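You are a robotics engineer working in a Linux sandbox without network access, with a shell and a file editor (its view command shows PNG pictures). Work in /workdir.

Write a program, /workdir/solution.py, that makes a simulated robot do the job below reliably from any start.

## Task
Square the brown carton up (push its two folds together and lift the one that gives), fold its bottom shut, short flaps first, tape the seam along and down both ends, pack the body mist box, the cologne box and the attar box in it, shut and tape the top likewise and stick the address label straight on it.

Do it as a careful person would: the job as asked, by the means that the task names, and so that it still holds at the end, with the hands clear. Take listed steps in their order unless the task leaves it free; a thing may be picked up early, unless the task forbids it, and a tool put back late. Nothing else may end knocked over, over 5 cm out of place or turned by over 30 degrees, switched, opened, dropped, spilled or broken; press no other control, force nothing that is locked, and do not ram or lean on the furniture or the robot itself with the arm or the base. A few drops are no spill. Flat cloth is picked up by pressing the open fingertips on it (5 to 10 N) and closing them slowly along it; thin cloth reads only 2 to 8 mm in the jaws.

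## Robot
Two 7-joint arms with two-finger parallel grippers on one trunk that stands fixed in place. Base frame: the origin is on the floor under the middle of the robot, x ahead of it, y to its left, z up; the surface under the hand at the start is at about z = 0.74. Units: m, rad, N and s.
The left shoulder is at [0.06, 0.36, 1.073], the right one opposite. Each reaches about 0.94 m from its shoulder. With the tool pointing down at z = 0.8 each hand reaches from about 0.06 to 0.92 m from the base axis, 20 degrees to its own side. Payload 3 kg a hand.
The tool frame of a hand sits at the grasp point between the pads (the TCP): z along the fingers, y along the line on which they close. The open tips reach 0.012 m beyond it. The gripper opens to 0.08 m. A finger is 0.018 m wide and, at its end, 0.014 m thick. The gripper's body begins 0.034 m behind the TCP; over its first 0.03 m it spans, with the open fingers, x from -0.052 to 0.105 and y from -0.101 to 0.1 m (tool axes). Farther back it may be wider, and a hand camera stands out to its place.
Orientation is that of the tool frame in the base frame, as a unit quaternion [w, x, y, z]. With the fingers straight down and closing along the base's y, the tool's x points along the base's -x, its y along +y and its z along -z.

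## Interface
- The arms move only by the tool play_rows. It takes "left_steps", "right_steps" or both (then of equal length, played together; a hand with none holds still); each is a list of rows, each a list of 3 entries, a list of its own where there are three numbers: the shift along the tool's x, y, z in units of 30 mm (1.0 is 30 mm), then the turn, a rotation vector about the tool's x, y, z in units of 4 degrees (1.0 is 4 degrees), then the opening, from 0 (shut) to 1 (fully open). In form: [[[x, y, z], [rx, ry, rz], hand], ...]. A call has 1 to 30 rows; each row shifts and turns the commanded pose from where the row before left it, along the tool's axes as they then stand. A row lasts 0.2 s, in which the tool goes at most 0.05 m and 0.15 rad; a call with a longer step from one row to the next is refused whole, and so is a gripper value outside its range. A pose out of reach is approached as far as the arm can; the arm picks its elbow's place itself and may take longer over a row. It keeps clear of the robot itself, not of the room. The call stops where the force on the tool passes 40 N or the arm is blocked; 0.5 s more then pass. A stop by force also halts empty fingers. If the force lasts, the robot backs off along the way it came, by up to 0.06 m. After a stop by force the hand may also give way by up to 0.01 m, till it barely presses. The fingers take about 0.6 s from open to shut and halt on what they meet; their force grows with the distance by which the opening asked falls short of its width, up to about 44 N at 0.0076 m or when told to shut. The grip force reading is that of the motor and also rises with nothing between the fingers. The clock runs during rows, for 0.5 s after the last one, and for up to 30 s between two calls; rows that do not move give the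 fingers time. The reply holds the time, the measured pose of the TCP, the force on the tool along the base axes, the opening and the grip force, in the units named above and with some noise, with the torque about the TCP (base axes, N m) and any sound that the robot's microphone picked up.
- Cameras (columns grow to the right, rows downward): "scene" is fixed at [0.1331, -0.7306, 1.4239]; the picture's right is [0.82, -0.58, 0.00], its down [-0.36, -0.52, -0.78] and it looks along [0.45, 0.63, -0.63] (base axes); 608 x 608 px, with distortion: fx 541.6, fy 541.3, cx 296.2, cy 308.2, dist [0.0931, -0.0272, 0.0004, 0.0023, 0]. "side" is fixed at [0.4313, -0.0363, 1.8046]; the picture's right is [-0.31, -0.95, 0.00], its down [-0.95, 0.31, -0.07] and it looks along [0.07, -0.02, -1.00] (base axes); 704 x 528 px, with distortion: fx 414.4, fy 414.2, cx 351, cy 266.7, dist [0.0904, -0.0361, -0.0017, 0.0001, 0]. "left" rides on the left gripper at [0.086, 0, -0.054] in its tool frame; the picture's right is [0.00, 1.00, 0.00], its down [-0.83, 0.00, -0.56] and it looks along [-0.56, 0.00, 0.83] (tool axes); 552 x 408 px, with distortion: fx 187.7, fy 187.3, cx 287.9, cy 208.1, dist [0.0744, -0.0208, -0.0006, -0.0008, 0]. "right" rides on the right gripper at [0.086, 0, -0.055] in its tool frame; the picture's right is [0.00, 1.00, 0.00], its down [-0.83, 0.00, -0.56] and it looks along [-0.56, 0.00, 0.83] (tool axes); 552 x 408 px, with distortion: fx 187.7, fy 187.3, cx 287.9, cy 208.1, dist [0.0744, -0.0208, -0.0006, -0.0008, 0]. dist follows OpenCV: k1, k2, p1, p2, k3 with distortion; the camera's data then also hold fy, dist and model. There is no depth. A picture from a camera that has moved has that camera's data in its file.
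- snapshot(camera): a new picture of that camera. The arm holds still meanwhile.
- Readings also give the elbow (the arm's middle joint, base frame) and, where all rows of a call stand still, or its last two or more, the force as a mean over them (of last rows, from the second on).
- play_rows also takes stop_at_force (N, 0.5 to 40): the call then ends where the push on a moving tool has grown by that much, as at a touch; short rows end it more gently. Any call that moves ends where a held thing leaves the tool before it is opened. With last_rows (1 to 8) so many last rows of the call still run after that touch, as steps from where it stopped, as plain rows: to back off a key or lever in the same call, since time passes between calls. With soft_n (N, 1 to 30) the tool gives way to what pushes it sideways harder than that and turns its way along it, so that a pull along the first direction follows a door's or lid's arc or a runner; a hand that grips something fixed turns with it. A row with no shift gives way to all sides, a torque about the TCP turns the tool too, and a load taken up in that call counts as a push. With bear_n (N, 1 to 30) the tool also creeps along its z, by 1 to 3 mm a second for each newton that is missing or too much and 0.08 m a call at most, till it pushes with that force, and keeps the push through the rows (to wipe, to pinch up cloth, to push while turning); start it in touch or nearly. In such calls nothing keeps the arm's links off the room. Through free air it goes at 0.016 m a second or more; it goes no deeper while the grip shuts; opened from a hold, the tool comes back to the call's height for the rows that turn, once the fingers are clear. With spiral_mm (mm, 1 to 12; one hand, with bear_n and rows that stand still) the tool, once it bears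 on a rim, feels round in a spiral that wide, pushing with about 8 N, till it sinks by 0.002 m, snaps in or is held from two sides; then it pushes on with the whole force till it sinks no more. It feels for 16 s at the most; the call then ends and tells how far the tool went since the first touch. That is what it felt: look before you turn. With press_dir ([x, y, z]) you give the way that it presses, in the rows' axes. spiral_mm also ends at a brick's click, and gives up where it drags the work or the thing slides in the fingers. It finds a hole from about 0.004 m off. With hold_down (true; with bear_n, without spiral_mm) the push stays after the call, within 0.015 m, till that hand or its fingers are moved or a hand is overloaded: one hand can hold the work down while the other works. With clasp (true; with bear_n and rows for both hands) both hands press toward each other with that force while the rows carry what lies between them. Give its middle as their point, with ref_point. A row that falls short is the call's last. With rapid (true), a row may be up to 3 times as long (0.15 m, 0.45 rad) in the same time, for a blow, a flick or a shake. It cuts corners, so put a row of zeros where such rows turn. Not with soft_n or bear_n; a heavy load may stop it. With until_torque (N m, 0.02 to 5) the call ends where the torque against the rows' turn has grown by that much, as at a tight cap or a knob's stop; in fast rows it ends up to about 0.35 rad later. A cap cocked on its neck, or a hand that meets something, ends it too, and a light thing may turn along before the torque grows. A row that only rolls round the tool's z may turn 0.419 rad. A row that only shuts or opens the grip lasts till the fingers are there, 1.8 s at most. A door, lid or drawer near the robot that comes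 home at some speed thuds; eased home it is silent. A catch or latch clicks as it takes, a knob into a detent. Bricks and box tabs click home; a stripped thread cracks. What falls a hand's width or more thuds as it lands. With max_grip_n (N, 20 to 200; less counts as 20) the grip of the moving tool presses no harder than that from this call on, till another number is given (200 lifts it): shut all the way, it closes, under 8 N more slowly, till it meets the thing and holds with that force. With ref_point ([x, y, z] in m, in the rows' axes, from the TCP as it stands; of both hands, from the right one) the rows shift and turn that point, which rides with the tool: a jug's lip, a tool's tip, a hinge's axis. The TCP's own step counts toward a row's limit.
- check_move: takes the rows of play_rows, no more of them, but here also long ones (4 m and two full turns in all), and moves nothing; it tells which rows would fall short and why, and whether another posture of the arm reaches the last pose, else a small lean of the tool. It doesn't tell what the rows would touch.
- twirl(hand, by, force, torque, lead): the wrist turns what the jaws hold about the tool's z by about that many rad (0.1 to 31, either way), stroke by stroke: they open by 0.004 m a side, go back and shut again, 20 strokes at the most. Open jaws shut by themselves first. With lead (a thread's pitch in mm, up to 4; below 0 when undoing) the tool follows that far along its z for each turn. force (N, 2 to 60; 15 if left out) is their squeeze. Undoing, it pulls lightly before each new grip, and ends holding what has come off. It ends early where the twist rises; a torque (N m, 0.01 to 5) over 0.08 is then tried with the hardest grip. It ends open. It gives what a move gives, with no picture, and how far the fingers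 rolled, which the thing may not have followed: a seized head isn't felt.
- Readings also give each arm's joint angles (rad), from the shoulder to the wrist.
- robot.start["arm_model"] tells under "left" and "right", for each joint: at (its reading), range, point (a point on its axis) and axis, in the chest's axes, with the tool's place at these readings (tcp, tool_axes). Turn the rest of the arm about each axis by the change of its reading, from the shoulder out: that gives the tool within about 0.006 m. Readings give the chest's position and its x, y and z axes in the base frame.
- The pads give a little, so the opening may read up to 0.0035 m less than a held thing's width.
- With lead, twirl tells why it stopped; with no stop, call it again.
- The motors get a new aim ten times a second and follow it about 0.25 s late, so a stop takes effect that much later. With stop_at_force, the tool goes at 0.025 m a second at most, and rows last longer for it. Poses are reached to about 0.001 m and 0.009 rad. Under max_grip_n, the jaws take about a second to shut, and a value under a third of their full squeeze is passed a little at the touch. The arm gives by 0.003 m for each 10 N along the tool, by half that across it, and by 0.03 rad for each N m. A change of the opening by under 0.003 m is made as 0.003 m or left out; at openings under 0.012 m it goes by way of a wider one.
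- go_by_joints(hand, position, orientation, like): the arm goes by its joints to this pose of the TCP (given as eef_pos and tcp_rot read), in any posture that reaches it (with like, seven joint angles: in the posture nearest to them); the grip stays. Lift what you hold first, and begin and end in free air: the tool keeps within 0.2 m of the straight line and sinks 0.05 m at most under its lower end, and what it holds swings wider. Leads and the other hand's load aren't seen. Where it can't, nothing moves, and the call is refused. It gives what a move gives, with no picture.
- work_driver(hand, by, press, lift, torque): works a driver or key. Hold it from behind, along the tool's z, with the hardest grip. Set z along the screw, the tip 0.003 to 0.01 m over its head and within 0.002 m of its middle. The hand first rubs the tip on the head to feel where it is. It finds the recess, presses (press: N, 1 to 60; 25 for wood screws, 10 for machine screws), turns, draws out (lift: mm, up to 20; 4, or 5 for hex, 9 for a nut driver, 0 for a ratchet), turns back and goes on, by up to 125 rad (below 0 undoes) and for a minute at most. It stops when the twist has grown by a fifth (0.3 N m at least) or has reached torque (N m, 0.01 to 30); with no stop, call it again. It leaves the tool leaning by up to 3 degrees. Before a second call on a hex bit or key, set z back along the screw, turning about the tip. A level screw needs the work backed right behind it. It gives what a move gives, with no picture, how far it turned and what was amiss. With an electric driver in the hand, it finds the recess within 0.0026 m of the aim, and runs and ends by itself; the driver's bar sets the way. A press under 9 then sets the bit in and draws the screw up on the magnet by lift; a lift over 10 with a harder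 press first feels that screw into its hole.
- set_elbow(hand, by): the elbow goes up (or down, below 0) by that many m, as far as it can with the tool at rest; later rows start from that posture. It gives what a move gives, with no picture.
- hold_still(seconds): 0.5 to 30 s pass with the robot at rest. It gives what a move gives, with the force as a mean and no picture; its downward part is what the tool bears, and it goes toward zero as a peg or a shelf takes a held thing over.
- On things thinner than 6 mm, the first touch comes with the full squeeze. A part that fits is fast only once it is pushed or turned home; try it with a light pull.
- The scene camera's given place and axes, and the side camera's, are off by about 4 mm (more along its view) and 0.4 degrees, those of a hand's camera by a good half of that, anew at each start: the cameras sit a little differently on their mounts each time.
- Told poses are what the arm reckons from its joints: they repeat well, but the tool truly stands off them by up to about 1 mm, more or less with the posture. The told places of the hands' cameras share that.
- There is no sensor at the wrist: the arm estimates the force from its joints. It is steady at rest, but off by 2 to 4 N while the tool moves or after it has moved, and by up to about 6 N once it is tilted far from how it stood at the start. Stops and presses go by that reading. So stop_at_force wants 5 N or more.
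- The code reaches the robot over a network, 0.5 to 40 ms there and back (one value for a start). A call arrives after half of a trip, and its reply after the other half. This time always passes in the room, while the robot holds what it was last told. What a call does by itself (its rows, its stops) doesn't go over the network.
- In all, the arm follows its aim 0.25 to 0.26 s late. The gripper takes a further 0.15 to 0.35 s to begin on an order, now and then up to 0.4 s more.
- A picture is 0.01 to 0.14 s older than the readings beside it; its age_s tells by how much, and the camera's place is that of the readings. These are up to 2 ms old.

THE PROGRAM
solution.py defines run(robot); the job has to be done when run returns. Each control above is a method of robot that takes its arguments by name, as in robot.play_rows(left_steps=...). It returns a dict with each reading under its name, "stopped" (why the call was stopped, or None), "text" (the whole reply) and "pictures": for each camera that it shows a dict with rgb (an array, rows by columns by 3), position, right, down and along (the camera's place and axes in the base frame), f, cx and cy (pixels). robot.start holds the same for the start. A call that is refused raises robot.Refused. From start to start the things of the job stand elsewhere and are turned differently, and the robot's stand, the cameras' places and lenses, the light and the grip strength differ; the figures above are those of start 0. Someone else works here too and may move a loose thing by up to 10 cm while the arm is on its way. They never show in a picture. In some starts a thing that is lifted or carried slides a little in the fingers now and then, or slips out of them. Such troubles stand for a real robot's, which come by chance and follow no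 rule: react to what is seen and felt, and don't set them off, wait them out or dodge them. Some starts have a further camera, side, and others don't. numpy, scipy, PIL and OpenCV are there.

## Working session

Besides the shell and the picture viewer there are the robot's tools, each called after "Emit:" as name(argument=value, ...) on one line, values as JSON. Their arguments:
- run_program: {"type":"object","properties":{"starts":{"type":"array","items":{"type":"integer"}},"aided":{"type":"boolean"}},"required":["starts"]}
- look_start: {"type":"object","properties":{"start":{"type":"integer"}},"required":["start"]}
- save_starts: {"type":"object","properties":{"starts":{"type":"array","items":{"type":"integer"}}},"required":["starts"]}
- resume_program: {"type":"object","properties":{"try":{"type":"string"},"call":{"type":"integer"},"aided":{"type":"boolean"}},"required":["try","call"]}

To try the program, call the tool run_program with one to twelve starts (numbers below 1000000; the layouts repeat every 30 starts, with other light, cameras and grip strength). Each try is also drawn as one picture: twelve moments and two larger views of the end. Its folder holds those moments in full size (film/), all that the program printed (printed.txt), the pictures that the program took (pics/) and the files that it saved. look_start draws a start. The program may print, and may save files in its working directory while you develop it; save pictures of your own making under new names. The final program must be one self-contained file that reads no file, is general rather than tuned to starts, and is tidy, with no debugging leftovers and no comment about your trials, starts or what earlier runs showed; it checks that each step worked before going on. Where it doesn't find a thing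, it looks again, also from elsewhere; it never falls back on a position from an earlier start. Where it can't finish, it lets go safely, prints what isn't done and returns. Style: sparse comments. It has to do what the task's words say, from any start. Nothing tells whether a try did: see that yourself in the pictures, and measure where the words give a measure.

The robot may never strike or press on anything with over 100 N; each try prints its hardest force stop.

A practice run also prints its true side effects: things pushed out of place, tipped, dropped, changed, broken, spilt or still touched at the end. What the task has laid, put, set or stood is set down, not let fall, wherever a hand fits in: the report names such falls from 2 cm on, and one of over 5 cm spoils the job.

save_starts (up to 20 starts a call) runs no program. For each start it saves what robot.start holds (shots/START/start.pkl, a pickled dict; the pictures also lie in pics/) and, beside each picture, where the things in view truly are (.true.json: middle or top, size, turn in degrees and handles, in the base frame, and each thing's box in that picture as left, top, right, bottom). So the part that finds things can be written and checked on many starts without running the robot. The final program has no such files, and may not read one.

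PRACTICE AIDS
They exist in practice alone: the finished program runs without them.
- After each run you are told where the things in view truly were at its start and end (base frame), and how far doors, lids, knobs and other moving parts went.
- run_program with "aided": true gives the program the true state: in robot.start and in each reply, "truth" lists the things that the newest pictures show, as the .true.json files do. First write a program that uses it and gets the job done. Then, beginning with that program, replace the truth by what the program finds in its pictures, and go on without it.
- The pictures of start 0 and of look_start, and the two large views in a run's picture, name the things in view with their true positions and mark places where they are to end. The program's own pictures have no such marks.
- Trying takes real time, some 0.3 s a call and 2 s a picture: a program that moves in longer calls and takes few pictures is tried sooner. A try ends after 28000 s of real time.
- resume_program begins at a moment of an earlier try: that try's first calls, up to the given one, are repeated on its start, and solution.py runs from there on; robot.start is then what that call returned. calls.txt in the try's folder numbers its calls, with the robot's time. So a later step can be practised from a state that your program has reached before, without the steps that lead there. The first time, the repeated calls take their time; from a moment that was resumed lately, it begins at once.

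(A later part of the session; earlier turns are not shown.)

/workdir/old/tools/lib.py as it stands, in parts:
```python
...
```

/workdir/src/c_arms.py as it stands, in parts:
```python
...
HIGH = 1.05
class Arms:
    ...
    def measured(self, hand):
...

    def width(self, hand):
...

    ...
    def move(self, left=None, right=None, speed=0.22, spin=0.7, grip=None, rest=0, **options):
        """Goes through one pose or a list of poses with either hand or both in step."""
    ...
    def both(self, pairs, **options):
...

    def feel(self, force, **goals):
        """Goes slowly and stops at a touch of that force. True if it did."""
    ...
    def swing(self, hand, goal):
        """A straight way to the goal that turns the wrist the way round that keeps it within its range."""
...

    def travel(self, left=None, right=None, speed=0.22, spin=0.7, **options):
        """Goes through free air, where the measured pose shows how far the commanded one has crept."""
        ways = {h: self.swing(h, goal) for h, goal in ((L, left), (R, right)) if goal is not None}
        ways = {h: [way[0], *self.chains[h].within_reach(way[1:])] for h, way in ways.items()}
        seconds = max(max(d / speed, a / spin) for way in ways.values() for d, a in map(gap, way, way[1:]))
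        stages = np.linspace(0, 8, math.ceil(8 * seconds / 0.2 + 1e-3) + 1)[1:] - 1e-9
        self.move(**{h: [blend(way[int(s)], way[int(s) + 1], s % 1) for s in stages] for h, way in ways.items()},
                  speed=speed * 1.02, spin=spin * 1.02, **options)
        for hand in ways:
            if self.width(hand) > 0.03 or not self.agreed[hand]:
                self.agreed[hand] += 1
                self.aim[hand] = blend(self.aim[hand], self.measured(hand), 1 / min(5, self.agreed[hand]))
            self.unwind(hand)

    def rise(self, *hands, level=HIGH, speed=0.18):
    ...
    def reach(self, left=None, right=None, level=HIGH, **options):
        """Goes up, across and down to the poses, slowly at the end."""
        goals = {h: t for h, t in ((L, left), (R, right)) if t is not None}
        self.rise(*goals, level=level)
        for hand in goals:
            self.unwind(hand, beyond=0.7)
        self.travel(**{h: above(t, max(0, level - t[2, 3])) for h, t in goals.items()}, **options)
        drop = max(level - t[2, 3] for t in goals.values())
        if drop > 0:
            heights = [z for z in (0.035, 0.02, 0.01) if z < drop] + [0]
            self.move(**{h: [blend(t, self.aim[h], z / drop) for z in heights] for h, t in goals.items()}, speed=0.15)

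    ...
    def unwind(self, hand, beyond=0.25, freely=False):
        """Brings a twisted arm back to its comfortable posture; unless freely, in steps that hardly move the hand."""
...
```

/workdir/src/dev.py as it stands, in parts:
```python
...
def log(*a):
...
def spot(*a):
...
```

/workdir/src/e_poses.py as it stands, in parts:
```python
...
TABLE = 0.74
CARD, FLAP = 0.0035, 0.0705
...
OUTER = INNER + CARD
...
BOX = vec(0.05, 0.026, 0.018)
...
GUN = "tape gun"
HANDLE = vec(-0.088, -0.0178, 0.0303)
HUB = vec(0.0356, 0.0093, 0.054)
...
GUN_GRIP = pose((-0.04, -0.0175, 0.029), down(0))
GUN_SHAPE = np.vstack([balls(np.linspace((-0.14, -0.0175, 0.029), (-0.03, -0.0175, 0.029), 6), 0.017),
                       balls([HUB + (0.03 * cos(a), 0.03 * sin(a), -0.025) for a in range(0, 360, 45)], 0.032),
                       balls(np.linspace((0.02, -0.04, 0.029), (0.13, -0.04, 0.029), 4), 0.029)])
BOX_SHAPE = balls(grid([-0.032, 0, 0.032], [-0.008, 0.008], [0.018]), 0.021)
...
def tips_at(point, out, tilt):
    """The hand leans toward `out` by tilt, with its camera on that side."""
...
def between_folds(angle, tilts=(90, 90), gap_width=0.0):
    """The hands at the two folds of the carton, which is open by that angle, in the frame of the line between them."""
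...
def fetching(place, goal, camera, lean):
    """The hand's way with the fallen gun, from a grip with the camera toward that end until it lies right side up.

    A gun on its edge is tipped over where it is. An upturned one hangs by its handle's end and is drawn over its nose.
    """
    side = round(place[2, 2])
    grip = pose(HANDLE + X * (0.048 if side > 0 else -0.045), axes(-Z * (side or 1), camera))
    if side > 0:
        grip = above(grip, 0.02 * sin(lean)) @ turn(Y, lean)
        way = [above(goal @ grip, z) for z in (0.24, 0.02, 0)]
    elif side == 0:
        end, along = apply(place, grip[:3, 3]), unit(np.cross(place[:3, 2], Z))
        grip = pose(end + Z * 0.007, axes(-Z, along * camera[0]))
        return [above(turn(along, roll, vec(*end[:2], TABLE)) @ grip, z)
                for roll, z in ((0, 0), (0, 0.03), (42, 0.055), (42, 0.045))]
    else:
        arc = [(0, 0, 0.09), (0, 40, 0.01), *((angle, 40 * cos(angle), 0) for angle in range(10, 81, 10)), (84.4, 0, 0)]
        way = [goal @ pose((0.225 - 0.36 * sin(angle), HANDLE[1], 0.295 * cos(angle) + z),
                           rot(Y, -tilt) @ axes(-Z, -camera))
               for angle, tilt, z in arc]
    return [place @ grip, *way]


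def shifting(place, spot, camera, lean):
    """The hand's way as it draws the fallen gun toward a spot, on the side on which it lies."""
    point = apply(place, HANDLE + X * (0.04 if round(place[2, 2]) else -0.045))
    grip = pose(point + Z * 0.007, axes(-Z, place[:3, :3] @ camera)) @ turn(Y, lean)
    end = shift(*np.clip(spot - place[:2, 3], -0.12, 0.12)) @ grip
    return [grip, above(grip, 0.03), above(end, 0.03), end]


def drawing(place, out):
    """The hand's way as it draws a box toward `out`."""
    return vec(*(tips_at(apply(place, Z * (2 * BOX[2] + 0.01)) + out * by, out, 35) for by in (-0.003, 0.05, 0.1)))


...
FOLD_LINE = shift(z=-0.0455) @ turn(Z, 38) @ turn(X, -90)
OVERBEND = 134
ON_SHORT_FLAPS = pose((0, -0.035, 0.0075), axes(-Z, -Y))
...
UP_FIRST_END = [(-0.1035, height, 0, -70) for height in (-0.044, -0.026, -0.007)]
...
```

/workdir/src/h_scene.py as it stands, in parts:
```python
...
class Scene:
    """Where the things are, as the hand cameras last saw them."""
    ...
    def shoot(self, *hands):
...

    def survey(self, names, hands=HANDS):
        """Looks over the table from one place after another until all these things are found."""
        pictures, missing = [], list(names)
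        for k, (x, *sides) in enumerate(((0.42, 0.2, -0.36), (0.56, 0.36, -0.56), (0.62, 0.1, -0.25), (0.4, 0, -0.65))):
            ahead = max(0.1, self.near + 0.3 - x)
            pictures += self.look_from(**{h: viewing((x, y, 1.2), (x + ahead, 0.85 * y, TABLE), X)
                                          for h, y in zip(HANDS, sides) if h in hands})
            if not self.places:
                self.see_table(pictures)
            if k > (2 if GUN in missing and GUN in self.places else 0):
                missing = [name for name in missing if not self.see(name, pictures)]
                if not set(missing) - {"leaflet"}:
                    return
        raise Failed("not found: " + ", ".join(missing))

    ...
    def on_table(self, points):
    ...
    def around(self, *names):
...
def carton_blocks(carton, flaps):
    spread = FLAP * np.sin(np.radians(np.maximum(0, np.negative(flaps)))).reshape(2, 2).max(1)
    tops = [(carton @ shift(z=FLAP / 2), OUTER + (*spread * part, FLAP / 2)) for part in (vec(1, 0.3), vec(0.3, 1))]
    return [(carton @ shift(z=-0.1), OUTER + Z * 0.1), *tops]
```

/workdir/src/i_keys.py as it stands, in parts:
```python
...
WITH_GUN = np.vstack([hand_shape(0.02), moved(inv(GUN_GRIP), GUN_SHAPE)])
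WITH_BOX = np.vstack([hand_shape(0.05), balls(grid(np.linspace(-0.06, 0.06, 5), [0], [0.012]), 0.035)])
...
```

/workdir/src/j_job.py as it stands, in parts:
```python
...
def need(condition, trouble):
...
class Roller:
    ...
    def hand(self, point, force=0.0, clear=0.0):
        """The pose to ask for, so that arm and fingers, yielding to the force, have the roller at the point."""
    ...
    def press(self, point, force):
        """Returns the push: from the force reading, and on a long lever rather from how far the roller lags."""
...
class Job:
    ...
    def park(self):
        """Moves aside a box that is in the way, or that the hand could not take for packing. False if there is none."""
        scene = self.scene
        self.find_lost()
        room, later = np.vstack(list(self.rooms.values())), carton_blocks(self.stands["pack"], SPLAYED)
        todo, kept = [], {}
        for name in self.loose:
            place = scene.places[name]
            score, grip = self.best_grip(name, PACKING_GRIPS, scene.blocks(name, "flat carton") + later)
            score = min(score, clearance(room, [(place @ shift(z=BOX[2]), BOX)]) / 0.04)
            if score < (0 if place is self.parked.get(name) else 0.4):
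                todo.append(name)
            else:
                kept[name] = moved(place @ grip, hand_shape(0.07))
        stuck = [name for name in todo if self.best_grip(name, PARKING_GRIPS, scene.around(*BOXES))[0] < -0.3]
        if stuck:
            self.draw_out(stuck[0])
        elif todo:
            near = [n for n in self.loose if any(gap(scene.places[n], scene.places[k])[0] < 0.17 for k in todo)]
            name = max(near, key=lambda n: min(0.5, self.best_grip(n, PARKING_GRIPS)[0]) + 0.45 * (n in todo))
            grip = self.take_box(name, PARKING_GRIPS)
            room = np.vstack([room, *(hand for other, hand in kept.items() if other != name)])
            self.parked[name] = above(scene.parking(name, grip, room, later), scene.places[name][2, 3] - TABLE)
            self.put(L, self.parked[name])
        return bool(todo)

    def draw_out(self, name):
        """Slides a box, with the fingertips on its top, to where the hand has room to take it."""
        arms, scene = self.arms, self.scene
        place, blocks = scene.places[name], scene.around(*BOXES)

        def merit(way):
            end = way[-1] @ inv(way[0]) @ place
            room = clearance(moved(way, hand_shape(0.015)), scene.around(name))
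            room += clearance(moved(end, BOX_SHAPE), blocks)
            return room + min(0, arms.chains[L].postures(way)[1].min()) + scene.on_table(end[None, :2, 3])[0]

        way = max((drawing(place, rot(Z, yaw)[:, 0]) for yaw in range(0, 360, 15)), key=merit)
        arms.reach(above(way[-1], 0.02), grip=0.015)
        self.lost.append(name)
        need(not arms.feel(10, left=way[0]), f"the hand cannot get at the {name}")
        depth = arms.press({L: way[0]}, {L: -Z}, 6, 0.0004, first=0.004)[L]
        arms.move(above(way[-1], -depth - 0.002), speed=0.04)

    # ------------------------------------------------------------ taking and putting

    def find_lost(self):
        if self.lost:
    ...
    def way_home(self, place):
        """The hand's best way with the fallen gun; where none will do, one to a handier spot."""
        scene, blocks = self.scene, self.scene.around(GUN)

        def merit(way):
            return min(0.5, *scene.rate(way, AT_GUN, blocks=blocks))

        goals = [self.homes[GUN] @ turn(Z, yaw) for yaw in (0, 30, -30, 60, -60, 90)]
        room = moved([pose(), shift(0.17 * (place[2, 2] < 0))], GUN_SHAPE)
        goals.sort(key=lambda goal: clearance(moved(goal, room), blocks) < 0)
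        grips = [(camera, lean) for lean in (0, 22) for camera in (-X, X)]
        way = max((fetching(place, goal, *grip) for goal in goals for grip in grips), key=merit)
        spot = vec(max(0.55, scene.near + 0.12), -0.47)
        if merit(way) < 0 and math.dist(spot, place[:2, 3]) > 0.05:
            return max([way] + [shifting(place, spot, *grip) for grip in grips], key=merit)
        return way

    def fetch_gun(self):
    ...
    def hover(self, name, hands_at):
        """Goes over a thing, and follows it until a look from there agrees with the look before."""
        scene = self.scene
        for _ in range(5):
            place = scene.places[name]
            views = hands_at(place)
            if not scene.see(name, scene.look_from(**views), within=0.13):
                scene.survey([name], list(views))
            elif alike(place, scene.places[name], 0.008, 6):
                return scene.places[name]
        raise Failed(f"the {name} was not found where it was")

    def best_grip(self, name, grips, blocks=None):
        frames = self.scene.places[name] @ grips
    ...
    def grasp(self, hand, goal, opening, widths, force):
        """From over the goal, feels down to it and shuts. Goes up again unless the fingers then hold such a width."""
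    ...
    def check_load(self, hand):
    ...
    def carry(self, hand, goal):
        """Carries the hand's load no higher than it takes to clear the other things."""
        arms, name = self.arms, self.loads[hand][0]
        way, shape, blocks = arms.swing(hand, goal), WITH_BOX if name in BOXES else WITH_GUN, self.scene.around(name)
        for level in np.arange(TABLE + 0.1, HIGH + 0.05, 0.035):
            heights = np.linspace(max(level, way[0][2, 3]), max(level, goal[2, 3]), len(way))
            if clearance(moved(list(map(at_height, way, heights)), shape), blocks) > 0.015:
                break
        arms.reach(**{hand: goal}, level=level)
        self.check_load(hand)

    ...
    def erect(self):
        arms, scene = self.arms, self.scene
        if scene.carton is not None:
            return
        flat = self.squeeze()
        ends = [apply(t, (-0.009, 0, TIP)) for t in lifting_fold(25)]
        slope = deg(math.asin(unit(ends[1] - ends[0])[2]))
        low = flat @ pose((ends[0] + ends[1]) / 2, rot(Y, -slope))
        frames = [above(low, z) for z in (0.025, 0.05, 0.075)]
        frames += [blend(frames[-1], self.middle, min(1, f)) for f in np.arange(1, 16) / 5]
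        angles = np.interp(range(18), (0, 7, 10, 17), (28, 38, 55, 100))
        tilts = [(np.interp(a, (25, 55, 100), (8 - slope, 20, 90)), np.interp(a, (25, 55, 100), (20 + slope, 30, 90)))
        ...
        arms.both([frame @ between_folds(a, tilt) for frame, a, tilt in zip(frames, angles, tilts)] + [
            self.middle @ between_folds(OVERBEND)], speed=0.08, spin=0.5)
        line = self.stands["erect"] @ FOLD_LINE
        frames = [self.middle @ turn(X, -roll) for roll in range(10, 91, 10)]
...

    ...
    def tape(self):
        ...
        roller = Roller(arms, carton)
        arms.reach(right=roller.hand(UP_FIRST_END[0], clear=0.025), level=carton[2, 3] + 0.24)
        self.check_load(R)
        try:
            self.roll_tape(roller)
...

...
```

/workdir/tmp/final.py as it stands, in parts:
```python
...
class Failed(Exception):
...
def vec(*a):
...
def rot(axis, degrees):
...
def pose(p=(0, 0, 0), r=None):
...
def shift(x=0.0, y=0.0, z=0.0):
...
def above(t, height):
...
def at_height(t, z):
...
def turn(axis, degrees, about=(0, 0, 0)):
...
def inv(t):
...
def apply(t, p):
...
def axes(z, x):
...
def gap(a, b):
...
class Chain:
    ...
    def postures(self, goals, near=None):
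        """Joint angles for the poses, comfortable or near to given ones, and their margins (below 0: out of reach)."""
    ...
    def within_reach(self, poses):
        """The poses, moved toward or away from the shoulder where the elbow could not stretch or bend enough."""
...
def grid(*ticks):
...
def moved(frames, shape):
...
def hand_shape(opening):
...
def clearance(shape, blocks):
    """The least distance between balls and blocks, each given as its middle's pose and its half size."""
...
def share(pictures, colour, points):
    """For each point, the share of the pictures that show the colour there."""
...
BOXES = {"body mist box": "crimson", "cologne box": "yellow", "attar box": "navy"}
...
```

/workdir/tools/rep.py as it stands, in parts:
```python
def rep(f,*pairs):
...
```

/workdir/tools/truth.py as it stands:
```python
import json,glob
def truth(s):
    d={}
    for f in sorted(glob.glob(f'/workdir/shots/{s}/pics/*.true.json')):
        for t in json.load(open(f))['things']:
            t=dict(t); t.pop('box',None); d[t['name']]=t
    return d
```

```bash
cd /workdir && cat tools/dry.py; grep -h "^== 1 " runs/07[237]*/log.txt | sed -E 's/.*real [0-9]+ //' | awk '{print $1,$4}' | paste - - - ; grep -h -m3 "^@see" runs/077*/log.txt | awk '{print $2,$(NF-2)}' | paste - - -
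```

```text
# kinematic dry run of the whole job: python3 tools/dry.py [-v] layouts...
import re,sys; sys.path.insert(0,'/workdir/tools'); exec(open('/workdir/tools/lib.py').read())
def _grid(xs,ys,zs): return np.array(np.meshgrid(xs,ys,zs)).reshape(3,-1).T
def _sph(p,r): p=np.atleast_2d(p); return np.column_stack([p,np.full(len(p),r)])
_HAND={'body':np.vstack([_sph(_grid([-.01,.01],np.linspace(-.09,.09,19),[-.044]),.01),_sph(_grid([-.004,.004],np.linspace(-.081,.081,11),[-.06,-.075,-.09]),.02)]),
 'rear':_sph(_grid([-.03,-.046],[-.016,0,.016],[-.051,-.063,-.076]),.006),
 'cam':np.vstack([_sph((.096,0,-.068),.02)]),
 'neck':np.vstack([_sph(np.linspace((0,0,-.14),(0,0,-.215),5),.047),_sph([(-.042,.042,-.128),(-.042,-.042,-.128)],.026)])}
_GUN=np.vstack([_sph(np.linspace((-.14,-.0175,.029),(-.03,-.0175,.029),8),.015),
  _sph(np.array([(.0365+.045*math.cos(t),.0075+.045*math.sin(t),z) for t in np.linspace(0,6.28,20) for z in (.01,.029,.048)]),.01),
  _sph(np.array([(x,-.0505,z) for x in (.1363,.12,.1,.08,.06,.04,0.02) for z in (.01,.029,.048)]),.01),_sph([(.13,-.026,z) for z in (.002,.029,.056)],.002)])
def fwd(c,q):
    turns=Rotation.from_rotvec(c.axes*(q-c.at)[:,None]).as_matrix(); r,p=np.eye(3),np.zeros(3); P,D=np.empty((7,3)),np.empty((7,3))
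    for i in range(7):
        P[i],D[i]=r@c.points[i]+p,r@c.axes[i]; r=r@turns[i]; p=P[i]-r@c.points[i]
    return pose(p,r)@c.tool,P,D
def follow(c,goal,q,steps=40):
    q=np.array(q,float)
    for k in range(steps):
        t,P,D=fwd(c,q); e=np.append(goal[:3,3]-t[:3,3],t[:3,:3]@turn_between(t,goal))
        if np.linalg.norm(e)<3e-4: return q
        J=np.vstack([np.cross(D,t[:3,3]-P).T,D.T]); st=J.T@np.linalg.solve(J@J.T+1e-5*np.eye(6),e)
        stuck=((q<=c.low)&(st<0))|((q>=c.high)&(st>0))
        if stuck.any(): J=J*~stuck; st=J.T@np.linalg.solve(J@J.T+1e-5*np.eye(6),e)
        q=np.clip(q+st/max(1,np.abs(st).max()/0.3),c.low,c.high)
class Dry:
    class Refused(Exception): pass
    def __init__(s,n):
        st=pickle.load(open(f'/workdir/shots/{n}/start.pkl','rb')); s.st=st
        s.ch={h:Chain(st['arm_model'][h],vec(*st['chest position'])) for h in (L,R)}
        s.q={h:np.array(st[h+'_joint angles']) for h in (L,R)}; s.w={h:st[h+'_grip_width'] for h in (L,R)}
        s.T={h:pose(st[h+'_eef_pos'],Rotation.from_quat(np.roll(st[h+'_tcp_rot'],-1)).as_matrix()) for h in (L,R)}
        s.n=0; s.clock=0; s.worst={}; s.job=None; s.pics=0; s.jumps=0
        s.start=dict(st); s.start.update(s.reply())
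    def tag(s):
        f=sys._getframe(); out=[]
        while f:
            o=f.f_locals.get('self')
            if isinstance(o,(Job,Roller,Scene)) and f.f_code.co_name not in('attempt',): out.append(f.f_code.co_name+(':'+str(f.f_lineno-J0) if isinstance(o,Job) and not any(':' in x for x in out) else ''))
            f=f.f_back
        return f'{s.step}.'+'<'.join(out[:2])
    def boxes(s):
        sc=s.job.scene; out={'pole':[(shift(-0.168,0,1.3),vec(.03,.03,.6))],'table':[(shift(sc.near+.8,0,.64),vec(.8,1,.1))]}
        for n,p in sc.places.items():
            if n in BULK and not(n=='tape gun' and R in s.job.loads): out[n.split()[0]]=[(p@m,h) for m,h in BULK[n]]
        if sc.carton is not None and s.step!=4:
            K=sc.carton; b=[]
            for o,a in zip(SIDES,sc.flaps):
                F=K@pose(on_flap(o,0,0),axes(Z,o)); w=0.17-abs(o@INNER)
                b+=[(F@shift(0.002,0,-0.085),vec(.002,w,.085))]
                if not s.flaps_move: b+=[(F@turn(Y,-a)@shift(0.002,0,0.035),vec(.002,w,.035))]
            out['K']=b
        return out
    def parts(s,h):
        t,p,ax=fwd(s.ch[h],s.q[h]); T=s.T[h]; mv=lambda S,T=T: np.column_stack([apply(T,S[:,:3]),S[:,3]])
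        out={k:mv(v) for k,v in _HAND.items()}; y=s.w[h]/2+.007
        out['finger']=mv(_sph(_grid([-.002,.002],[-y,y],[.005,-.005,-.015,-.025]),.007))
        e=p[4]+ax[4]*np.dot(p[3]-p[4],ax[4])
        out['wrist']=np.vstack([_sph([p[5],p[5]+.07*ax[5]],.055)])
        out['fore']=np.vstack([_sph(np.linspace(e,p[5],8),.06),_sph([p[3]+.05*ax[3],p[3]-.05*ax[3]],.065)])
        out['base']=np.vstack([_sph(np.linspace(p[1],p[2],6),.065),_sph([p[1]+.06*ax[1],p[1]-.06*ax[1]],.065),_sph(np.linspace(p[1],p[1]-.33*Z,7),.07)])
        if h==R and R in s.job.loads: out['GUN']=mv(_GUN,T@inv(GUN_GRIP))
        return out
    def check(s,w,moving,boxes):
        P={h:s.parts(h) for h in (L,R)}
        def note(k,d):
            if d<w.get(k,9): w[k]=d
        l=[s.ch[h].links(s.q[h][None])[0] for h in HANDS]; D=cdist(*l); D[:4,:4]=1; note('ARMS',D.min()-GIRTH)
        for h in moving:
            m=np.minimum(s.q[h]-s.ch[h].low,s.ch[h].high-s.q[h]); note(f'{h[0]}.q{m.argmin()+1}',m.min()/5)
            names=np.concatenate([[k]*len(S) for k,S in P[h].items() if k!='base']); A=np.vstack([S for k,S in P[h].items() if k!='base'])
            for b,bl in boxes.items():
                for F,half in bl:
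                    q=np.abs(apply(inv(F),A[:,:3]))-half; d=np.linalg.norm(np.maximum(q,0),axis=1)+np.minimum(q.max(1),0)-A[:,3]
                    if b in s.touch: d[names=='finger']=1
                    if b in s.touch and b in('table','K'): d[names=='GUN']=1
                    note(f'{h[0]}.{names[d.argmin()]}-{b}',d.min()+0.004)
            o=P[L if h==R else R]; n2=np.concatenate([[k]*len(S) for k,S in o.items()]); B=np.vstack(list(o.values()))
            d=cdist(A[:,:3],B[:,:3])-A[:,3:]-B[:,3]; i,j=np.unravel_index(d.argmin(),d.shape); note(f'{h[0]}.{names[i]}~{n2[j]}',d[i,j])
            B=P[h]['base']; d=(cdist(A[:,:3],B[:,:3])-A[:,3:]-B[:,3]).min(1); d[names=='fore']=1; note(f'{h[0]}.{names[d.argmin()]}-own',d.min())
    def reply(s,stopped=None):
        r={'clock':round(s.clock,1),'stopped':stopped,'text':'','pictures':{}}
        for h in (L,R):
            r.update({h+'_eef_pos':s.T[h][:3,3].round(5).tolist(),h+'_tcp_rot':np.roll(Rotation.from_matrix(s.T[h][:3,:3]).as_quat(),1).tolist(),h+'_wrist_force':[0,0,0],h+'_finger_force':20,h+'_grip_width':s.w[h],h+'_joint angles':s.q[h].tolist()})
        return r
    def play_rows(s,**kw):
        hs=[h for h in (L,R) if h+'_steps' in kw]; w={}; n=len(kw[hs[0]+'_steps']); acc=0; tag=s.tag()
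        s.flaps_move=any(k in tag for k in('fold_','splay:','hold'))and 'measure' not in tag
        s.touch={'table','K','flat'} if not any(k in tag for k in('measure','hover','survey')) else set()
        if 'take' in tag or 'put' in tag: s.touch|={'tape','body','cologne','attar'}
        if 'stick' in tag: s.touch|={'feeder'}
        boxes=s.boxes()
        if tag.split('.')[1].startswith('settle'): boxes.pop('K')
        for i in range(n):
            for h in hs:
                r=kw[h+'_steps'][i]; T=s.T[h]@pose(np.array(r[0])*0.03,Rotation.from_rotvec(np.radians(np.array(r[1])*4)).as_matrix()); s.w[h]=r[2]*0.08
                g=gap(T,s.T[h]); acc+=g[0]+g[1]*0.2
                if g[0]>0.05 or g[1]>0.15: w['TOOLONG']=-1
                q=follow(s.ch[h],T,s.q[h]); s.T[h]=T
                if q is None: w[h[0]+'.REACH']=-1
                else: s.q[h]=q
            if os.environ.get('TR') and re.search(os.environ['TR'],tag) and (i%int(os.environ.get('EV',4))==0 or i==n-1): print(tag,i,*[f'{h[0]} {s.T[h][:3,3].round(2)} {s.q[h].round(2)}'+(f' easy {s.ch[h].postures(s.T[h])[0][0].round(1)}' if os.environ.get('EZ') else '') for h in hs if h[0] in os.environ.get('H','lr')])
            if acc>0.02 or i==n-1: s.check(w,hs,boxes); acc=0
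        s.clock+=0.2*n+0.5; s.n+=1
        for k,d in w.items():
            if d<0.008: s.worst.setdefault(tag,{})[k]=min(d,s.worst.get(tag,{}).get(k,9))
        return s.reply()
    def go_by_joints(s,hand,position,orientation,like):
        q=follow(s.ch[hand],s.T[hand],like)
        if q is None: raise s.Refused()
        d=gap(fwd(s.ch[hand],(q+s.q[hand])/2)[0],s.T[hand])[0]
        if d>0.025: s.worst.setdefault(s.tag(),{})[hand[0]+'.JUMP']=-d
        s.q[hand]=q; s.n+=1; s.jumps+=1; s.clock+=1.7; return s.reply()
    def hold_still(s,seconds): s.clock+=seconds; s.n+=1; return s.reply()
from scipy.spatial.distance import cdist
J0=sum(len(open(f).read().split('\n'))-1 for f in sorted(glob.glob('/workdir/src/[a-i]_*.py')))
exec(open('/workdir/tools/stubs.py').read())
LAY=pickle.load(open('/workdir/tmp/layouts.pkl','rb'))
fmt=lambda K:f'({K[0,3]:.2f},{K[1,3]:.2f},{wrap(yaw_of(K)+130)-130:.0f})'
def dry(n,upto=99):
    global LAYOUT
    LAYOUT=LAY[n]; d=Dry(n); job=Job(d); d.job=job; t=time.time(); out=[]
    for d.step,(name,step) in enumerate(job.steps()[:upto]):
        try: step()
        except Failed as e: out.append(f'  FAILED {name} {e}'); break
    out.insert(0,f'== {n} near {job.scene.near:.2f} t={d.clock:.0f} calls={d.n} pics={d.pics} jumps={d.jumps} cpu={time.time()-t:.0f} '+' '.join(k[0]+fmt(v)+f'{job.scene.rate(v,*STAGES[k][2:])[0]:.1f}' for k,v in job.stands.items()))
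    for tag,w in [(t,{k:v for k,v in w.items() if v<0.002 or not re.search('rear~|l.body-K|q4',k)}) for t,w in d.worst.items()]:
        if w: out.append('  '+tag+' '+' '.join(f'{k}={v*5:.2f}' if '.q' in k else k if v==-1 else f'{k}={v*1000:.0f}' for k,v in sorted(w.items(),key=lambda e:e[1])[:3]))
    return '\n'.join(out)
if __name__=='__main__':
    import multiprocessing as mp
    a=[int(x) for x in sys.argv[1:]] or sorted(LAY); up=int(os.environ.get('UPTO',99))
    with mp.Pool(2) as p:
        for r in p.starmap(dry,[(n,up) for n in a],1): print(r)
b(0.462,-0.020,-149) t(0.505,0.100,-176)	b(0.427,0.021,-144) t(0.501,0.160,179)	b(0.417,0.040,-144) t(0.441,0.100,-163)
b(0.417,0.040,-144) t(0.441,0.100,-163)	b(0.417,0.029,-144) t(0.491,0.179,179)	b(0.417,-0.031,-144) t(0.440,0.209,-176)
b(0.481,-0.050,-152) t(0.560,0.051,176)	b(0.427,0.021,-144) t(0.467,0.089,-168)	b(0.481,-0.050,-152) t(0.465,0.089,-165)
b(0.504,-0.080,-157) t(0.526,0.081,-179)	b(0.457,-0.020,-147) t(0.470,0.081,-165)	b(0.462,-0.020,-149) t(0.491,0.179,179)
b(0.427,0.021,-144) t(0.465,0.081,-171)	b(0.432,0.010,-144) t(0.506,0.100,-179)	b(0.427,0.021,-144) t(0.415,0.209,-171)
b(0.417,0.029,-144) t(0.451,0.100,-163)	b(0.481,-0.050,-152) t(0.560,0.051,176)	b(0.427,0.021,-144) t(0.467,0.089,-168)
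b(0.412,0.029,-144) t(0.438,0.100,-160)	b(0.339,-0.121,-120) t(0.451,0.179,-179)	b(0.467,-0.031,-149) t(0.510,0.089,-176)
b(0.481,-0.050,-152) t(0.448,0.209,-176)	b(0.462,-0.020,-149) t(0.438,0.100,-160)	b(0.462,-0.020,-149) t(0.438,0.100,-160)
b(0.427,0.021,-144) t(0.470,0.081,-165)	b(0.467,-0.039,-149) t(0.486,0.171,-179)	b(0.651,0.040,160) t(0.588,-0.151,176)
b(0.486,-0.069,-152) t(0.486,0.171,-179)	b(0.504,-0.080,-157) t(0.510,0.089,-176)	b(0.486,-0.069,-152) t(0.531,0.081,179)
tape (0.505,-0.639,17)	label (0.656,-0.168,-99)	leaflet s0.86
tape (0.618,-0.534,32)	label (0.673,0.080,-53)	leaflet s0.81
tape (0.542,-0.475,2)	label (0.634,0.027,-81)	leaflet (0.847,-0.293,-82)
tape (0.448,-0.571,-2)	label (0.631,0.025,-61)	leaflet (0.825,-0.305,-86)
tape (0.490,-0.636,22)	label (0.605,-0.091,-70)	leaflet (0.873,-0.297,-100)
tape (0.565,-0.565,11)	label (0.633,0.028,-50)	leaflet (0.924,-0.286,-91)
tape (0.810,-0.548,-14)	label (0.854,-0.075,-80)	leaflet s0.83
tape (0.570,-0.541,-4)	label (0.633,0.031,-118)	leaflet (0.872,-0.386,-85)
tape (0.670,-0.562,9)	label (0.757,-0.008,-102)	leaflet s0.82
tape (0.551,-0.604,11)	label (0.685,-0.057,-90)	leaflet s0.87
```

```bash
cd /workdir && cat e.sh; ./e.sh <<'E'
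rep('e_poses.py','OVERBEND = 134','OVERBEND = 132')
rep('j_job.py','''            self.middle @ between_folds(OVERBEND)], speed=0.08, spin=0.5)
''','''            self.middle @ between_folds(OVERBEND - 12)], speed=0.08, spin=0.5)
        arms.both(self.middle @ between_folds(OVERBEND), speed=0.015)
''')
rep('e_poses.py','''def shifting(place, spot, camera, lean):
    """The hand's way as it draws the fallen gun toward a spot, on the side on which it lies."""
    point = apply(place, HANDLE + X * (0.04 if round(place[2, 2]) else -0.045))
    grip = pose(point + Z * 0.007, axes(-Z, place[:3, :3] @ camera)) @ turn(Y, lean)
    end = shift(*np.clip(spot - place[:2, 3], -0.12, 0.12)) @ grip
    return [grip, above(grip, 0.03), above(end, 0.03), end]


def drawing(place, out):
    """The hand's way as it draws a box toward `out`."""
    return vec(*(tips_at(apply(place, Z * (2 * BOX[2] + 0.01)) + out * by, out, 35) for by in (-0.003, 0.05, 0.1)))
''','''def drawing(name, place, out):
    """The way of the fingertips, just over the top of a box or of the gun's roll, as they draw it toward `out`."""
    top, tilt = apply(place, Z * 2 * BOX[2]), 35
    if name == GUN:
        top, tilt = apply(place, HUB - Z * 0.025) + Z * (0.029 if round(place[2, 2]) else 0.056), 25
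    return vec(*(tips_at(top + Z * 0.01 + out * by, out, tilt) for by in (-0.003, 0.05, 0.1)))
''',
'way = [above(goal @ grip, z) for z in (0.24, 0.02, 0)]','way = [above(goal @ grip, z) for z in (0.24, 0.05, 0.02, 0)]')
rep('j_job.py','''            self.draw_out(stuck[0])
''','''            self.lost.append(stuck[0])
            self.draw_out(L, stuck[0], 6, lambda end: clearance(moved(end, BOX_SHAPE), scene.around(*BOXES)))
''',
'''    def draw_out(self, name):
        """Slides a box, with the fingertips on its top, to where the hand has room to take it."""
        arms, scene = self.arms, self.scene
        place, blocks = scene.places[name], scene.around(*BOXES)

        def merit(way):
            end = way[-1] @ inv(way[0]) @ place
            room = clearance(moved(way, hand_shape(0.015)), scene.around(name))
            room += clearance(moved(end, BOX_SHAPE), blocks)
            return room + min(0, arms.chains[L].postures(way)[1].min()) + scene.on_table(end[None, :2, 3])[0]

        way = max((drawing(place, rot(Z, yaw)[:, 0]) for yaw in range(0, 360, 15)), key=merit)
        arms.reach(above(way[-1], 0.02), grip=0.015)
        self.lost.append(name)
        need(not arms.feel(10, left=way[0]), f"the hand cannot get at the {name}")
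        depth = arms.press({L: way[0]}, {L: -Z}, 6, 0.0004, first=0.004)[L]
        arms.move(above(way[-1], -depth - 0.002), speed=0.04)
''','''    def draw_out(self, hand, name, force, gain):
        """Slides a thing that the hand has no room to take, with the fingertips on its top, to where it gains most."""
        arms, scene, place = self.arms, self.scene, self.scene.places[name]

        def merit(way):
            end = way[-1] @ inv(way[0]) @ place
            room = clearance(moved(way, hand_shape(0.015)), scene.around(name))
            margin = arms.chains[hand].postures(way)[1].min()
            return 3 * min(0.03, room) + min(0.1, margin) + scene.on_table(end[None, :2, 3])[0] + gain(end)

        way = max((drawing(name, place, rot(Z, yaw)[:, 0]) for yaw in range(0, 360, 15)), key=merit)
        arms.reach(**{hand: above(way[-1], 0.02)}, grip=0.015)
        need(not arms.feel(10, **{hand: way[0]}), f"the hand cannot get at the {name}")
        depth = arms.press({hand: way[0]}, {hand: -Z}, force, 0.0004, reach=0.025, first=0.004)[hand]
        arms.move(**{hand: above(way[-1], -depth - 0.002)}, speed=0.04)
''',
'''        """The hand's best way with the fallen gun; where none will do, one to a handier spot."""
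''','''        """The hand's best way with the fallen gun, and how good that is."""
''',
'''        spot = vec(max(0.55, scene.near + 0.12), -0.47)
        if merit(way) < 0 and math.dist(spot, place[:2, 3]) > 0.05:
            return max([way] + [shifting(place, spot, *grip) for grip in grips], key=merit)
        return way
''','''        return way, merit(way)
''',
'''        arms, scene = self.arms, self.scene
        for _ in range(6):
            place = scene.places[GUN]
            if np.less(gap(place, self.homes[GUN]), (0.04, 0.25)).all():
                return
            grip, *way = self.way_home(place)
            arms.reach(right=above(grip, 0.05), grip=0.08)
            if self.grasp(R, grip, 0.07, (0.017, 0.036), 200 if place[2, 2] > -0.5 else 20):
                try:
                    arms.rise(R, level=way[0][2, 3], speed=0.08)
                    arms.travel(right=way[0])
                    arms.move(right=way[:-1], speed=0.06)
                finally:
                    if arms.width(R) > 0.015:
                        arms.feel(15, right=at_height(arms.aim[R], way[-1][2, 3]))
                    arms.grip([R], 0.08)
            scene.survey([GUN], [R])
        raise Failed("the fallen tape gun could not be brought back")
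''','''        scene, handy = self.scene, (max(0.55, self.scene.near + 0.12), -0.47)

        def gain(end):
            return 3 * min(0.02, clearance(moved(end, GUN_SHAPE), scene.around(GUN))) - math.dist(handy, end[:2, 3])

        for _ in range(8):
            place = scene.places[GUN]
            if np.less(gap(place, self.homes[GUN]), (0.04, 0.25)).all():
                return
            way, score = self.way_home(place)
            if score < 0.1 and math.dist(handy, place[:2, 3]) > 0.07:
                self.draw_out(R, GUN, 12, gain)
            else:
                self.move_gun(place, *way)
            scene.survey([GUN], [R])
        raise Failed("the fallen tape gun could not be brought back")

    def move_gun(self, place, grip, *way):
        arms = self.arms
        arms.reach(right=above(grip, 0.05), grip=0.08)
        if not self.grasp(R, grip, 0.07, (0.017, 0.036), 200 if place[2, 2] > -0.5 else 20):
            return
        held = np.vstack([hand_shape(0.02), moved(inv(grip) @ place, GUN_SHAPE)])
        if place[2, 2] > 0.5 and clearance(moved(arms.swing(R, way[-1])[1:], held), self.scene.around(GUN)) > 0.005:
            way = way[1:]
        try:
            arms.rise(R, level=way[0][2, 3], speed=0.08)
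            arms.travel(right=way[0])
            arms.move(right=way[:-1], speed=0.06)
        finally:
            if arms.width(R) > 0.015:
                arms.feel(15, right=at_height(arms.aim[R], way[-1][2, 3]))
            arms.grip([R], 0.08)
''',
'''                scene.survey([name], list(views))
            elif''','''                scene.survey([name], list(views))
                if scene.places[name][2, 2] < 0.9:
                    self.homes.setdefault(name, place)
                    self.lost.append(name)
                    raise Failed(f"the {name} has tipped over")
            elif''',
'''        way, shape, blocks = arms.swing(hand, goal), WITH_BOX if name in BOXES else WITH_GUN, self.scene.around(name)
''','''        way, shape = arms.swing(hand, goal), WITH_BOX if name in BOXES else WITH_GUN
        blocks = self.scene.around(name) + [(pose(), (9, 9, TABLE + 0.02))]
''',
'''        arms.reach(right=roller.hand(UP_FIRST_END[0], clear=0.025), level=carton[2, 3] + 0.24)
        self.check_load(R)
''','''        start = roller.hand(UP_FIRST_END[0], clear=0.025)
        self.carry(R, at_height(start, carton[2, 3] + 0.24))
        need(self.scene.gun_sits_right(), "the tape gun has slid in the fingers")
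        arms.reach(right=start, level=carton[2, 3] + 0.24)
''')
rep('h_scene.py','''    def survey(self, names''','''    def gun_sits_right(self):
        """Whether the handle still fills the right camera's view as far as it should."""
        back = HANDLE + grid(np.linspace(-0.042, 0.015, 10), (-0.005, 0, 0.005), [0.013])
        return share(self.shoot(R), "red", apply(self.arms.measured(R) @ inv(GUN_GRIP), back)).mean() > 0.85

    def survey(self, names''',
'''    tops = [(carton @ shift(z=FLAP / 2), OUTER + (*spread * part, FLAP / 2)) for part in (vec(1, 0.3), vec(0.3, 1))]
''','''    half = (FLAP if min(flaps) < 75 else 0.015) / 2
    tops = [(carton @ shift(z=half), OUTER + (*spread * part, half)) for part in (vec(1, 0.3), vec(0.3, 1))]
''')
E
echo 'Scene.gun_sits_right=lambda self: True' >> tools/stubs.py
cat >> src/dev.py <<'F'
def _sits(self):
    back = HANDLE + grid(np.linspace(-0.042, 0.015, 10), (-0.005, 0, 0.005), [0.013])
    v = share(self.shoot(R), "red", apply(self.arms.measured(R) @ inv(GUN_GRIP), back)).mean(); log('@sits', self.arms.robot.k, f'{v:.2f}'); return True
Scene.gun_sits_right = _sits
F
cp tmp/dry.txt tmp/dry_old.txt; time OMP_NUM_THREADS=1 TR='carry.*tape' EV=3 H=r python3 tools/dry.py 0 26 2>&1 | cut -c1-170 | head -70
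```

```text
#!/bin/bash
cd /workdir; (cat tools/rep.py; cat) | python3
3.carry:397<tape 0 r [ 0.76 -0.59  0.83] [-0.72  1.12  0.37  1.11  0.51  1.23 -0.49]
3.carry:397<tape 1 r [ 0.76 -0.59  0.84] [-0.72  1.09  0.37  1.12  0.51  1.24 -0.48]
3.carry:397<tape 0 r [ 0.77 -0.55  0.86] [-0.71  1.02  0.39  1.21  0.57  1.21 -0.35]
3.carry:397<tape 3 r [ 0.79 -0.44  0.92] [-0.65  0.88  0.46  1.39  0.78  1.12  0.04]
3.carry:397<tape 6 r [ 0.81 -0.33  0.98] [-0.56  0.8   0.54  1.46  0.97  1.04  0.44]
3.carry:397<tape 9 r [ 0.83 -0.22  1.05] [-0.45  0.79  0.62  1.42  1.13  0.95  0.84]
3.carry:397<tape 12 r [ 0.86 -0.11  1.11] [-0.29  0.85  0.68  1.27  1.25  0.84  1.25]
3.carry:397<tape 14 r [ 0.87 -0.04  1.15] [-0.13  0.94  0.69  1.06  1.28  0.78  1.55]
10.carry:397<tape 0 r [ 0.76 -0.59  0.83] [-0.72  1.12  0.37  1.11  0.51  1.23 -0.49]
10.carry:397<tape 1 r [ 0.76 -0.59  0.84] [-0.72  1.09  0.37  1.12  0.51  1.24 -0.48]
10.carry:397<tape 0 r [ 0.76 -0.56  0.86] [-0.71  1.03  0.39  1.2   0.57  1.22 -0.36]
10.carry:397<tape 3 r [ 0.78 -0.47  0.9 ] [-0.69  0.9   0.45  1.39  0.76  1.15  0.  ]
10.carry:397<tape 6 r [ 0.79 -0.39  0.95] [-0.65  0.82  0.51  1.5   0.96  1.1   0.36]
10.carry:397<tape 9 r [ 0.8 -0.3  1. ] [-0.59  0.77  0.59  1.55  1.14  1.04  0.71]
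10.carry:397<tape 12 r [ 0.81 -0.22  1.05] [-0.52  0.76  0.67  1.54  1.32  0.98  1.06]
10.carry:397<tape 14 r [ 0.82 -0.16  1.08] [-0.46  0.78  0.73  1.5   1.42  0.94  1.29]
3.carry:397<tape 0 r [ 0.42 -0.52  0.84] [-0.93  0.26  0.23  2.49  0.82  1.03 -1.12]
3.carry:397<tape 3 r [ 0.42 -0.52  0.93] [-0.95  0.02  0.23  2.5   0.78  1.22 -0.98]
3.carry:397<tape 6 r [ 0.42 -0.52  1.02] [-0.96 -0.17  0.21  2.45  0.75  1.42 -0.86]
3.carry:397<tape 7 r [ 0.42 -0.52  1.05] [-0.97 -0.22  0.2   2.42  0.74  1.49 -0.82]
3.carry:397<tape 0 r [ 0.43 -0.48  1.06] [-0.93 -0.23  0.26  2.42  0.77  1.51 -0.66]
3.carry:397<tape 3 r [ 0.48 -0.36  1.07] [-0.81 -0.19  0.41  2.36  0.88  1.56 -0.19]
3.carry:397<tape 6 r [ 0.52 -0.25  1.09] [-0.7  -0.03  0.57  2.2   0.98  1.56  0.27]
3.carry:397<tape 9 r [ 0.57 -0.13  1.11] [-0.56  0.23  0.68  1.97  1.03  1.51  0.73]
3.carry:397<tape 12 r [ 0.62 -0.02  1.13] [-0.34  0.56  0.73  1.63  1.02  1.46  1.18]
3.carry:397<tape 15 r [0.66 0.1  1.15] [-0.03  0.95  0.73  1.08  1.    1.49  1.65]
10.carry:397<tape 0 r [ 0.42 -0.52  0.84] [-0.96  0.28  0.26  2.48  0.82  1.01 -1.12]
10.carry:397<tape 3 r [ 0.42 -0.52  0.91] [-0.97  0.07  0.26  2.51  0.79  1.17 -1.01]
10.carry:397<tape 0 r [ 0.44 -0.48  0.92] [-0.93  0.05  0.3   2.51  0.84  1.19 -0.86]
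10.carry:397<tape 3 r [ 0.49 -0.37  0.95] [-0.79  0.05  0.43  2.47  1.03  1.22 -0.43]
10.carry:397<tape 6 r [ 0.55 -0.26  0.98] [-0.66  0.14  0.55  2.35  1.19  1.2   0.  ]
10.carry:397<tape 9 r [ 0.61 -0.15  1.01] [-0.52  0.31  0.65  2.14  1.3   1.13  0.42]
10.carry:397<tape 12 r [ 0.66 -0.03  1.04] [-0.34  0.55  0.69  1.84  1.33  1.04  0.83]
10.carry:397<tape 15 r [0.72 0.08 1.07] [-0.1   0.83  0.69  1.41  1.29  1.    1.27]
10.carry:397<tape 16 r [0.74 0.12 1.08] [0.01 0.94 0.68 1.22 1.26 1.   1.44]
== 0 near 0.27 t=880 calls=439 pics=65 jumps=28 cpu=30 b(0.46,-0.02,-149)0.9 e(0.46,-0.02,-144)1.0 p(0.52,0.07,-149)1.0 t(0.50,0.10,-176)1.0 t(0.48,0.07,-84)1.0
== 26 near 0.53 t=882 calls=439 pics=67 jumps=25 cpu=26 b(0.65,0.04,-200)0.7 e(0.65,-0.08,-128)1.0 p(0.60,0.14,-139)1.0 t(0.60,-0.08,-200)0.6 t(0.60,-0.08,-84)1.0
real	0m31.231s
user	0m56.015s
sys	0m0.277s
```

```bash
cd /workdir && ./e.sh <<'E'
rep('c_arms.py','''    def travel(self, left=None, right=None, speed=0.22, spin=0.7, **options):
        """Goes through free air, where the measured pose shows how far the commanded one has crept."""
        ways = {h: self.swing(h, goal) for h, goal in ((L, left), (R, right)) if goal is not None}
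        ways = {h: [way[0], *self.chains[h].within_reach(way[1:])] for h, way in ways.items()}
        seconds = max(max(d / speed, a / spin) for way in ways.values() for d, a in map(gap, way, way[1:]))
        stages = np.linspace(0, 8, math.ceil(8 * seconds / 0.2 + 1e-3) + 1)[1:] - 1e-9
''','''    def travel(self, left=None, right=None, heights=None, speed=0.22, spin=0.7, **options):
        """Goes through free air, where the measured pose shows how far the commanded one has crept."""
        ways = {h: self.swing(h, goal) for h, goal in ((L, left), (R, right)) if goal is not None}
        if heights is not None:
            ways = {h: list(map(at_height, way, heights)) for h, way in ways.items()}
        ways = {h: [self.aim[h], *self.chains[h].within_reach(way[1:])] for h, way in ways.items()}
        seconds = np.max([vec(*map(gap, way, way[1:])) / (speed, spin) for way in ways.values()], (0, 2))
        times = np.cumsum([0, *seconds + 1e-5])
        stages = np.interp(np.linspace(0, times[-1], math.ceil(times[-1] / 0.2) + 1), times, range(9))[1:] - 1e-9
''',
'''        drop = max(level - t[2, 3] for t in goals.values())
        if drop > 0:
''','''        self.sink(max(level - t[2, 3] for t in goals.values()), **goals)

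    def sink(self, drop, **goals):
        if drop > 0:
''')
rep('j_job.py','''        """Carries the hand's load no higher than it takes to clear the other things."""
''','''        """Carries the hand's load nowhere higher than it takes to clear the other things."""
''','''        blocks = self.scene.around(name) + [(pose(), (9, 9, TABLE + 0.02))]
        for level in np.arange(TABLE + 0.1, HIGH + 0.05, 0.035):
            heights = np.linspace(max(level, way[0][2, 3]), max(level, goal[2, 3]), len(way))
            if clearance(moved(list(map(at_height, way, heights)), shape), blocks) > 0.015:
                break
        arms.reach(**{hand: goal}, level=level)
''','''        blocks = self.scene.around(name) + [(pose(), (9, 9, TABLE))]

        def lowest(t):
            tight = [z for z in np.arange(0.09, 0.41 if name == GUN else 0.35, 0.01)
                     if clearance(moved(at_height(t, TABLE + z), shape), blocks) < 0.03]
            return TABLE + max(tight, default=0.09) + 0.01

        heights = ndimage.maximum_filter1d(list(map(lowest, way)), 3)
        heights[::8] = np.maximum(heights[::8], (way[0][2, 3], goal[2, 3]))
        heights = np.minimum(np.maximum.accumulate(heights), np.maximum.accumulate(heights[::-1])[::-1])
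        arms.rise(hand, level=heights[0])
        arms.unwind(hand, beyond=0.7)
        arms.travel(**{hand: goal}, heights=heights)
        arms.sink(heights[-1] - goal[2, 3], **{hand: goal})
''','''        arms.reach(right=start, level=carton[2, 3] + 0.24)
''','''        arms.sink(arms.aim[R][2, 3] - start[2, 3], right=start)
''')
E
time OMP_NUM_THREADS=1 TR='carry.*(tape|put|pack)' EV=4 python3 tools/dry.py 0 2>&1 | sed -E 's/\] \[.*/]/' | awk '{k=$1; $1="";$2="";$3=""; if (k!=p) printf "\n%s", k; p=k; printf "%s", $0}' | tr -s ' ' | cut -c1-400 | head -70
```

```text
1.carry:402<put [0.41 0.09 0.82] [0.41 0.09 0.84]
1.carry:404<put [0.42 0.1 0.85] [0.48 0.14 0.86] [0.54 0.18 0.86] [0.61 0.22 0.86] [0.67 0.26 0.85] [0.73 0.3 0.84] [0.79 0.34 0.84] [0.82 0.36 0.84]
1.carry:405<put [0.82 0.36 0.83] [0.82 0.36 0.79]
1.carry:402<put [0.66 0.14 0.82] [0.66 0.14 0.84]
1.carry:404<put [0.67 0.16 0.84] [0.7 0.22 0.84] [0.72 0.29 0.84] [0.73 0.3 0.84]
1.carry:405<put [0.73 0.3 0.83] [0.73 0.3 0.79]
1.carry:402<put [0.52 0.05 0.82] [0.52 0.05 0.84]
1.carry:404<put [0.52 0.09 0.84] [0.48 0.25 0.84] [0.46 0.36 0.84]
1.carry:405<put [0.46 0.36 0.83] [0.46 0.36 0.79]
3.carry:402<tape [ 0.42 -0.52 0.84] [ 0.42 -0.52 0.86]
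3.carry:404<tape [ 0.43 -0.48 0.88] [ 0.49 -0.34 0.94] [ 0.54 -0.21 1.02] [ 0.59 -0.08 1.12] [0.65 0.06 1.15] [0.66 0.1 1.15]
3.carry:405<tape [0.66 0.1 1.15]
3.carry:404<put [ 0.45 -0.06 1.18] [ 0.44 -0.19 1.09] [ 0.43 -0.28 0.94] [ 0.42 -0.44 0.89] [ 0.42 -0.52 0.85]
3.carry:405<put [ 0.42 -0.52 0.85] [ 0.42 -0.52 0.81]
6.carry:402<pack [0.82 0.4 0.83] [0.82 0.4 0.86]
6.carry:404<pack [0.79 0.37 0.86] [0.7 0.29 0.97] [0.59 0.19 1.01] [0.47 0.07 1.02]
6.carry:405<pack [0.47 0.07 1.02] [0.47 0.07 1. ]
7.carry:402<pack [0.73 0.34 0.82] [0.73 0.34 0.84]
7.carry:404<pack [0.72 0.32 0.88] [0.66 0.25 1.01] [0.55 0.12 1.02]
7.carry:405<pack [0.55 0.12 1.02] [0.55 0.12 1. ]
8.carry:402<pack [0.43 0.34 0.82] [0.43 0.34 0.9 ]
8.carry:404<pack [0.44 0.32 0.92] [0.46 0.25 1. ] [0.48 0.18 1.01] [0.5 0.11 1.02] [0.51 0.09 1.02]
8.carry:405<pack [0.51 0.09 1.01] [0.51 0.09 0.99]
10.carry:402<tape [ 0.42 -0.52 0.84] [ 0.42 -0.52 0.86]
10.carry:404<tape [ 0.44 -0.48 0.87] [ 0.51 -0.34 0.93] [ 0.57 -0.21 1.02] [ 0.64 -0.07 1.06] [0.72 0.08 1.08] [0.74 0.12 1.08]
10.carry:404<put [0.48 0.06 1.12] [ 0.47 -0.09 1.05] [ 0.45 -0.23 0.94] [ 0.43 -0.39 0.89] [ 0.42 -0.52 0.85]
10.carry:405<put [ 0.42 -0.52 0.85] [ 0.42 -0.52 0.81]
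== 0.27 t=877 calls=438 pics=65 jumps=27 cpu=31 b(0.46,-0.02,-149)0.9 e(0.46,-0.02,-144)1.0 p(0.52,0.07,-149)1.0 t(0.50,0.10,-176)1.0 t(0.48,0.07,-84)1.0
real	0m32.261s
user	0m30.493s
sys	0m0.172s
```

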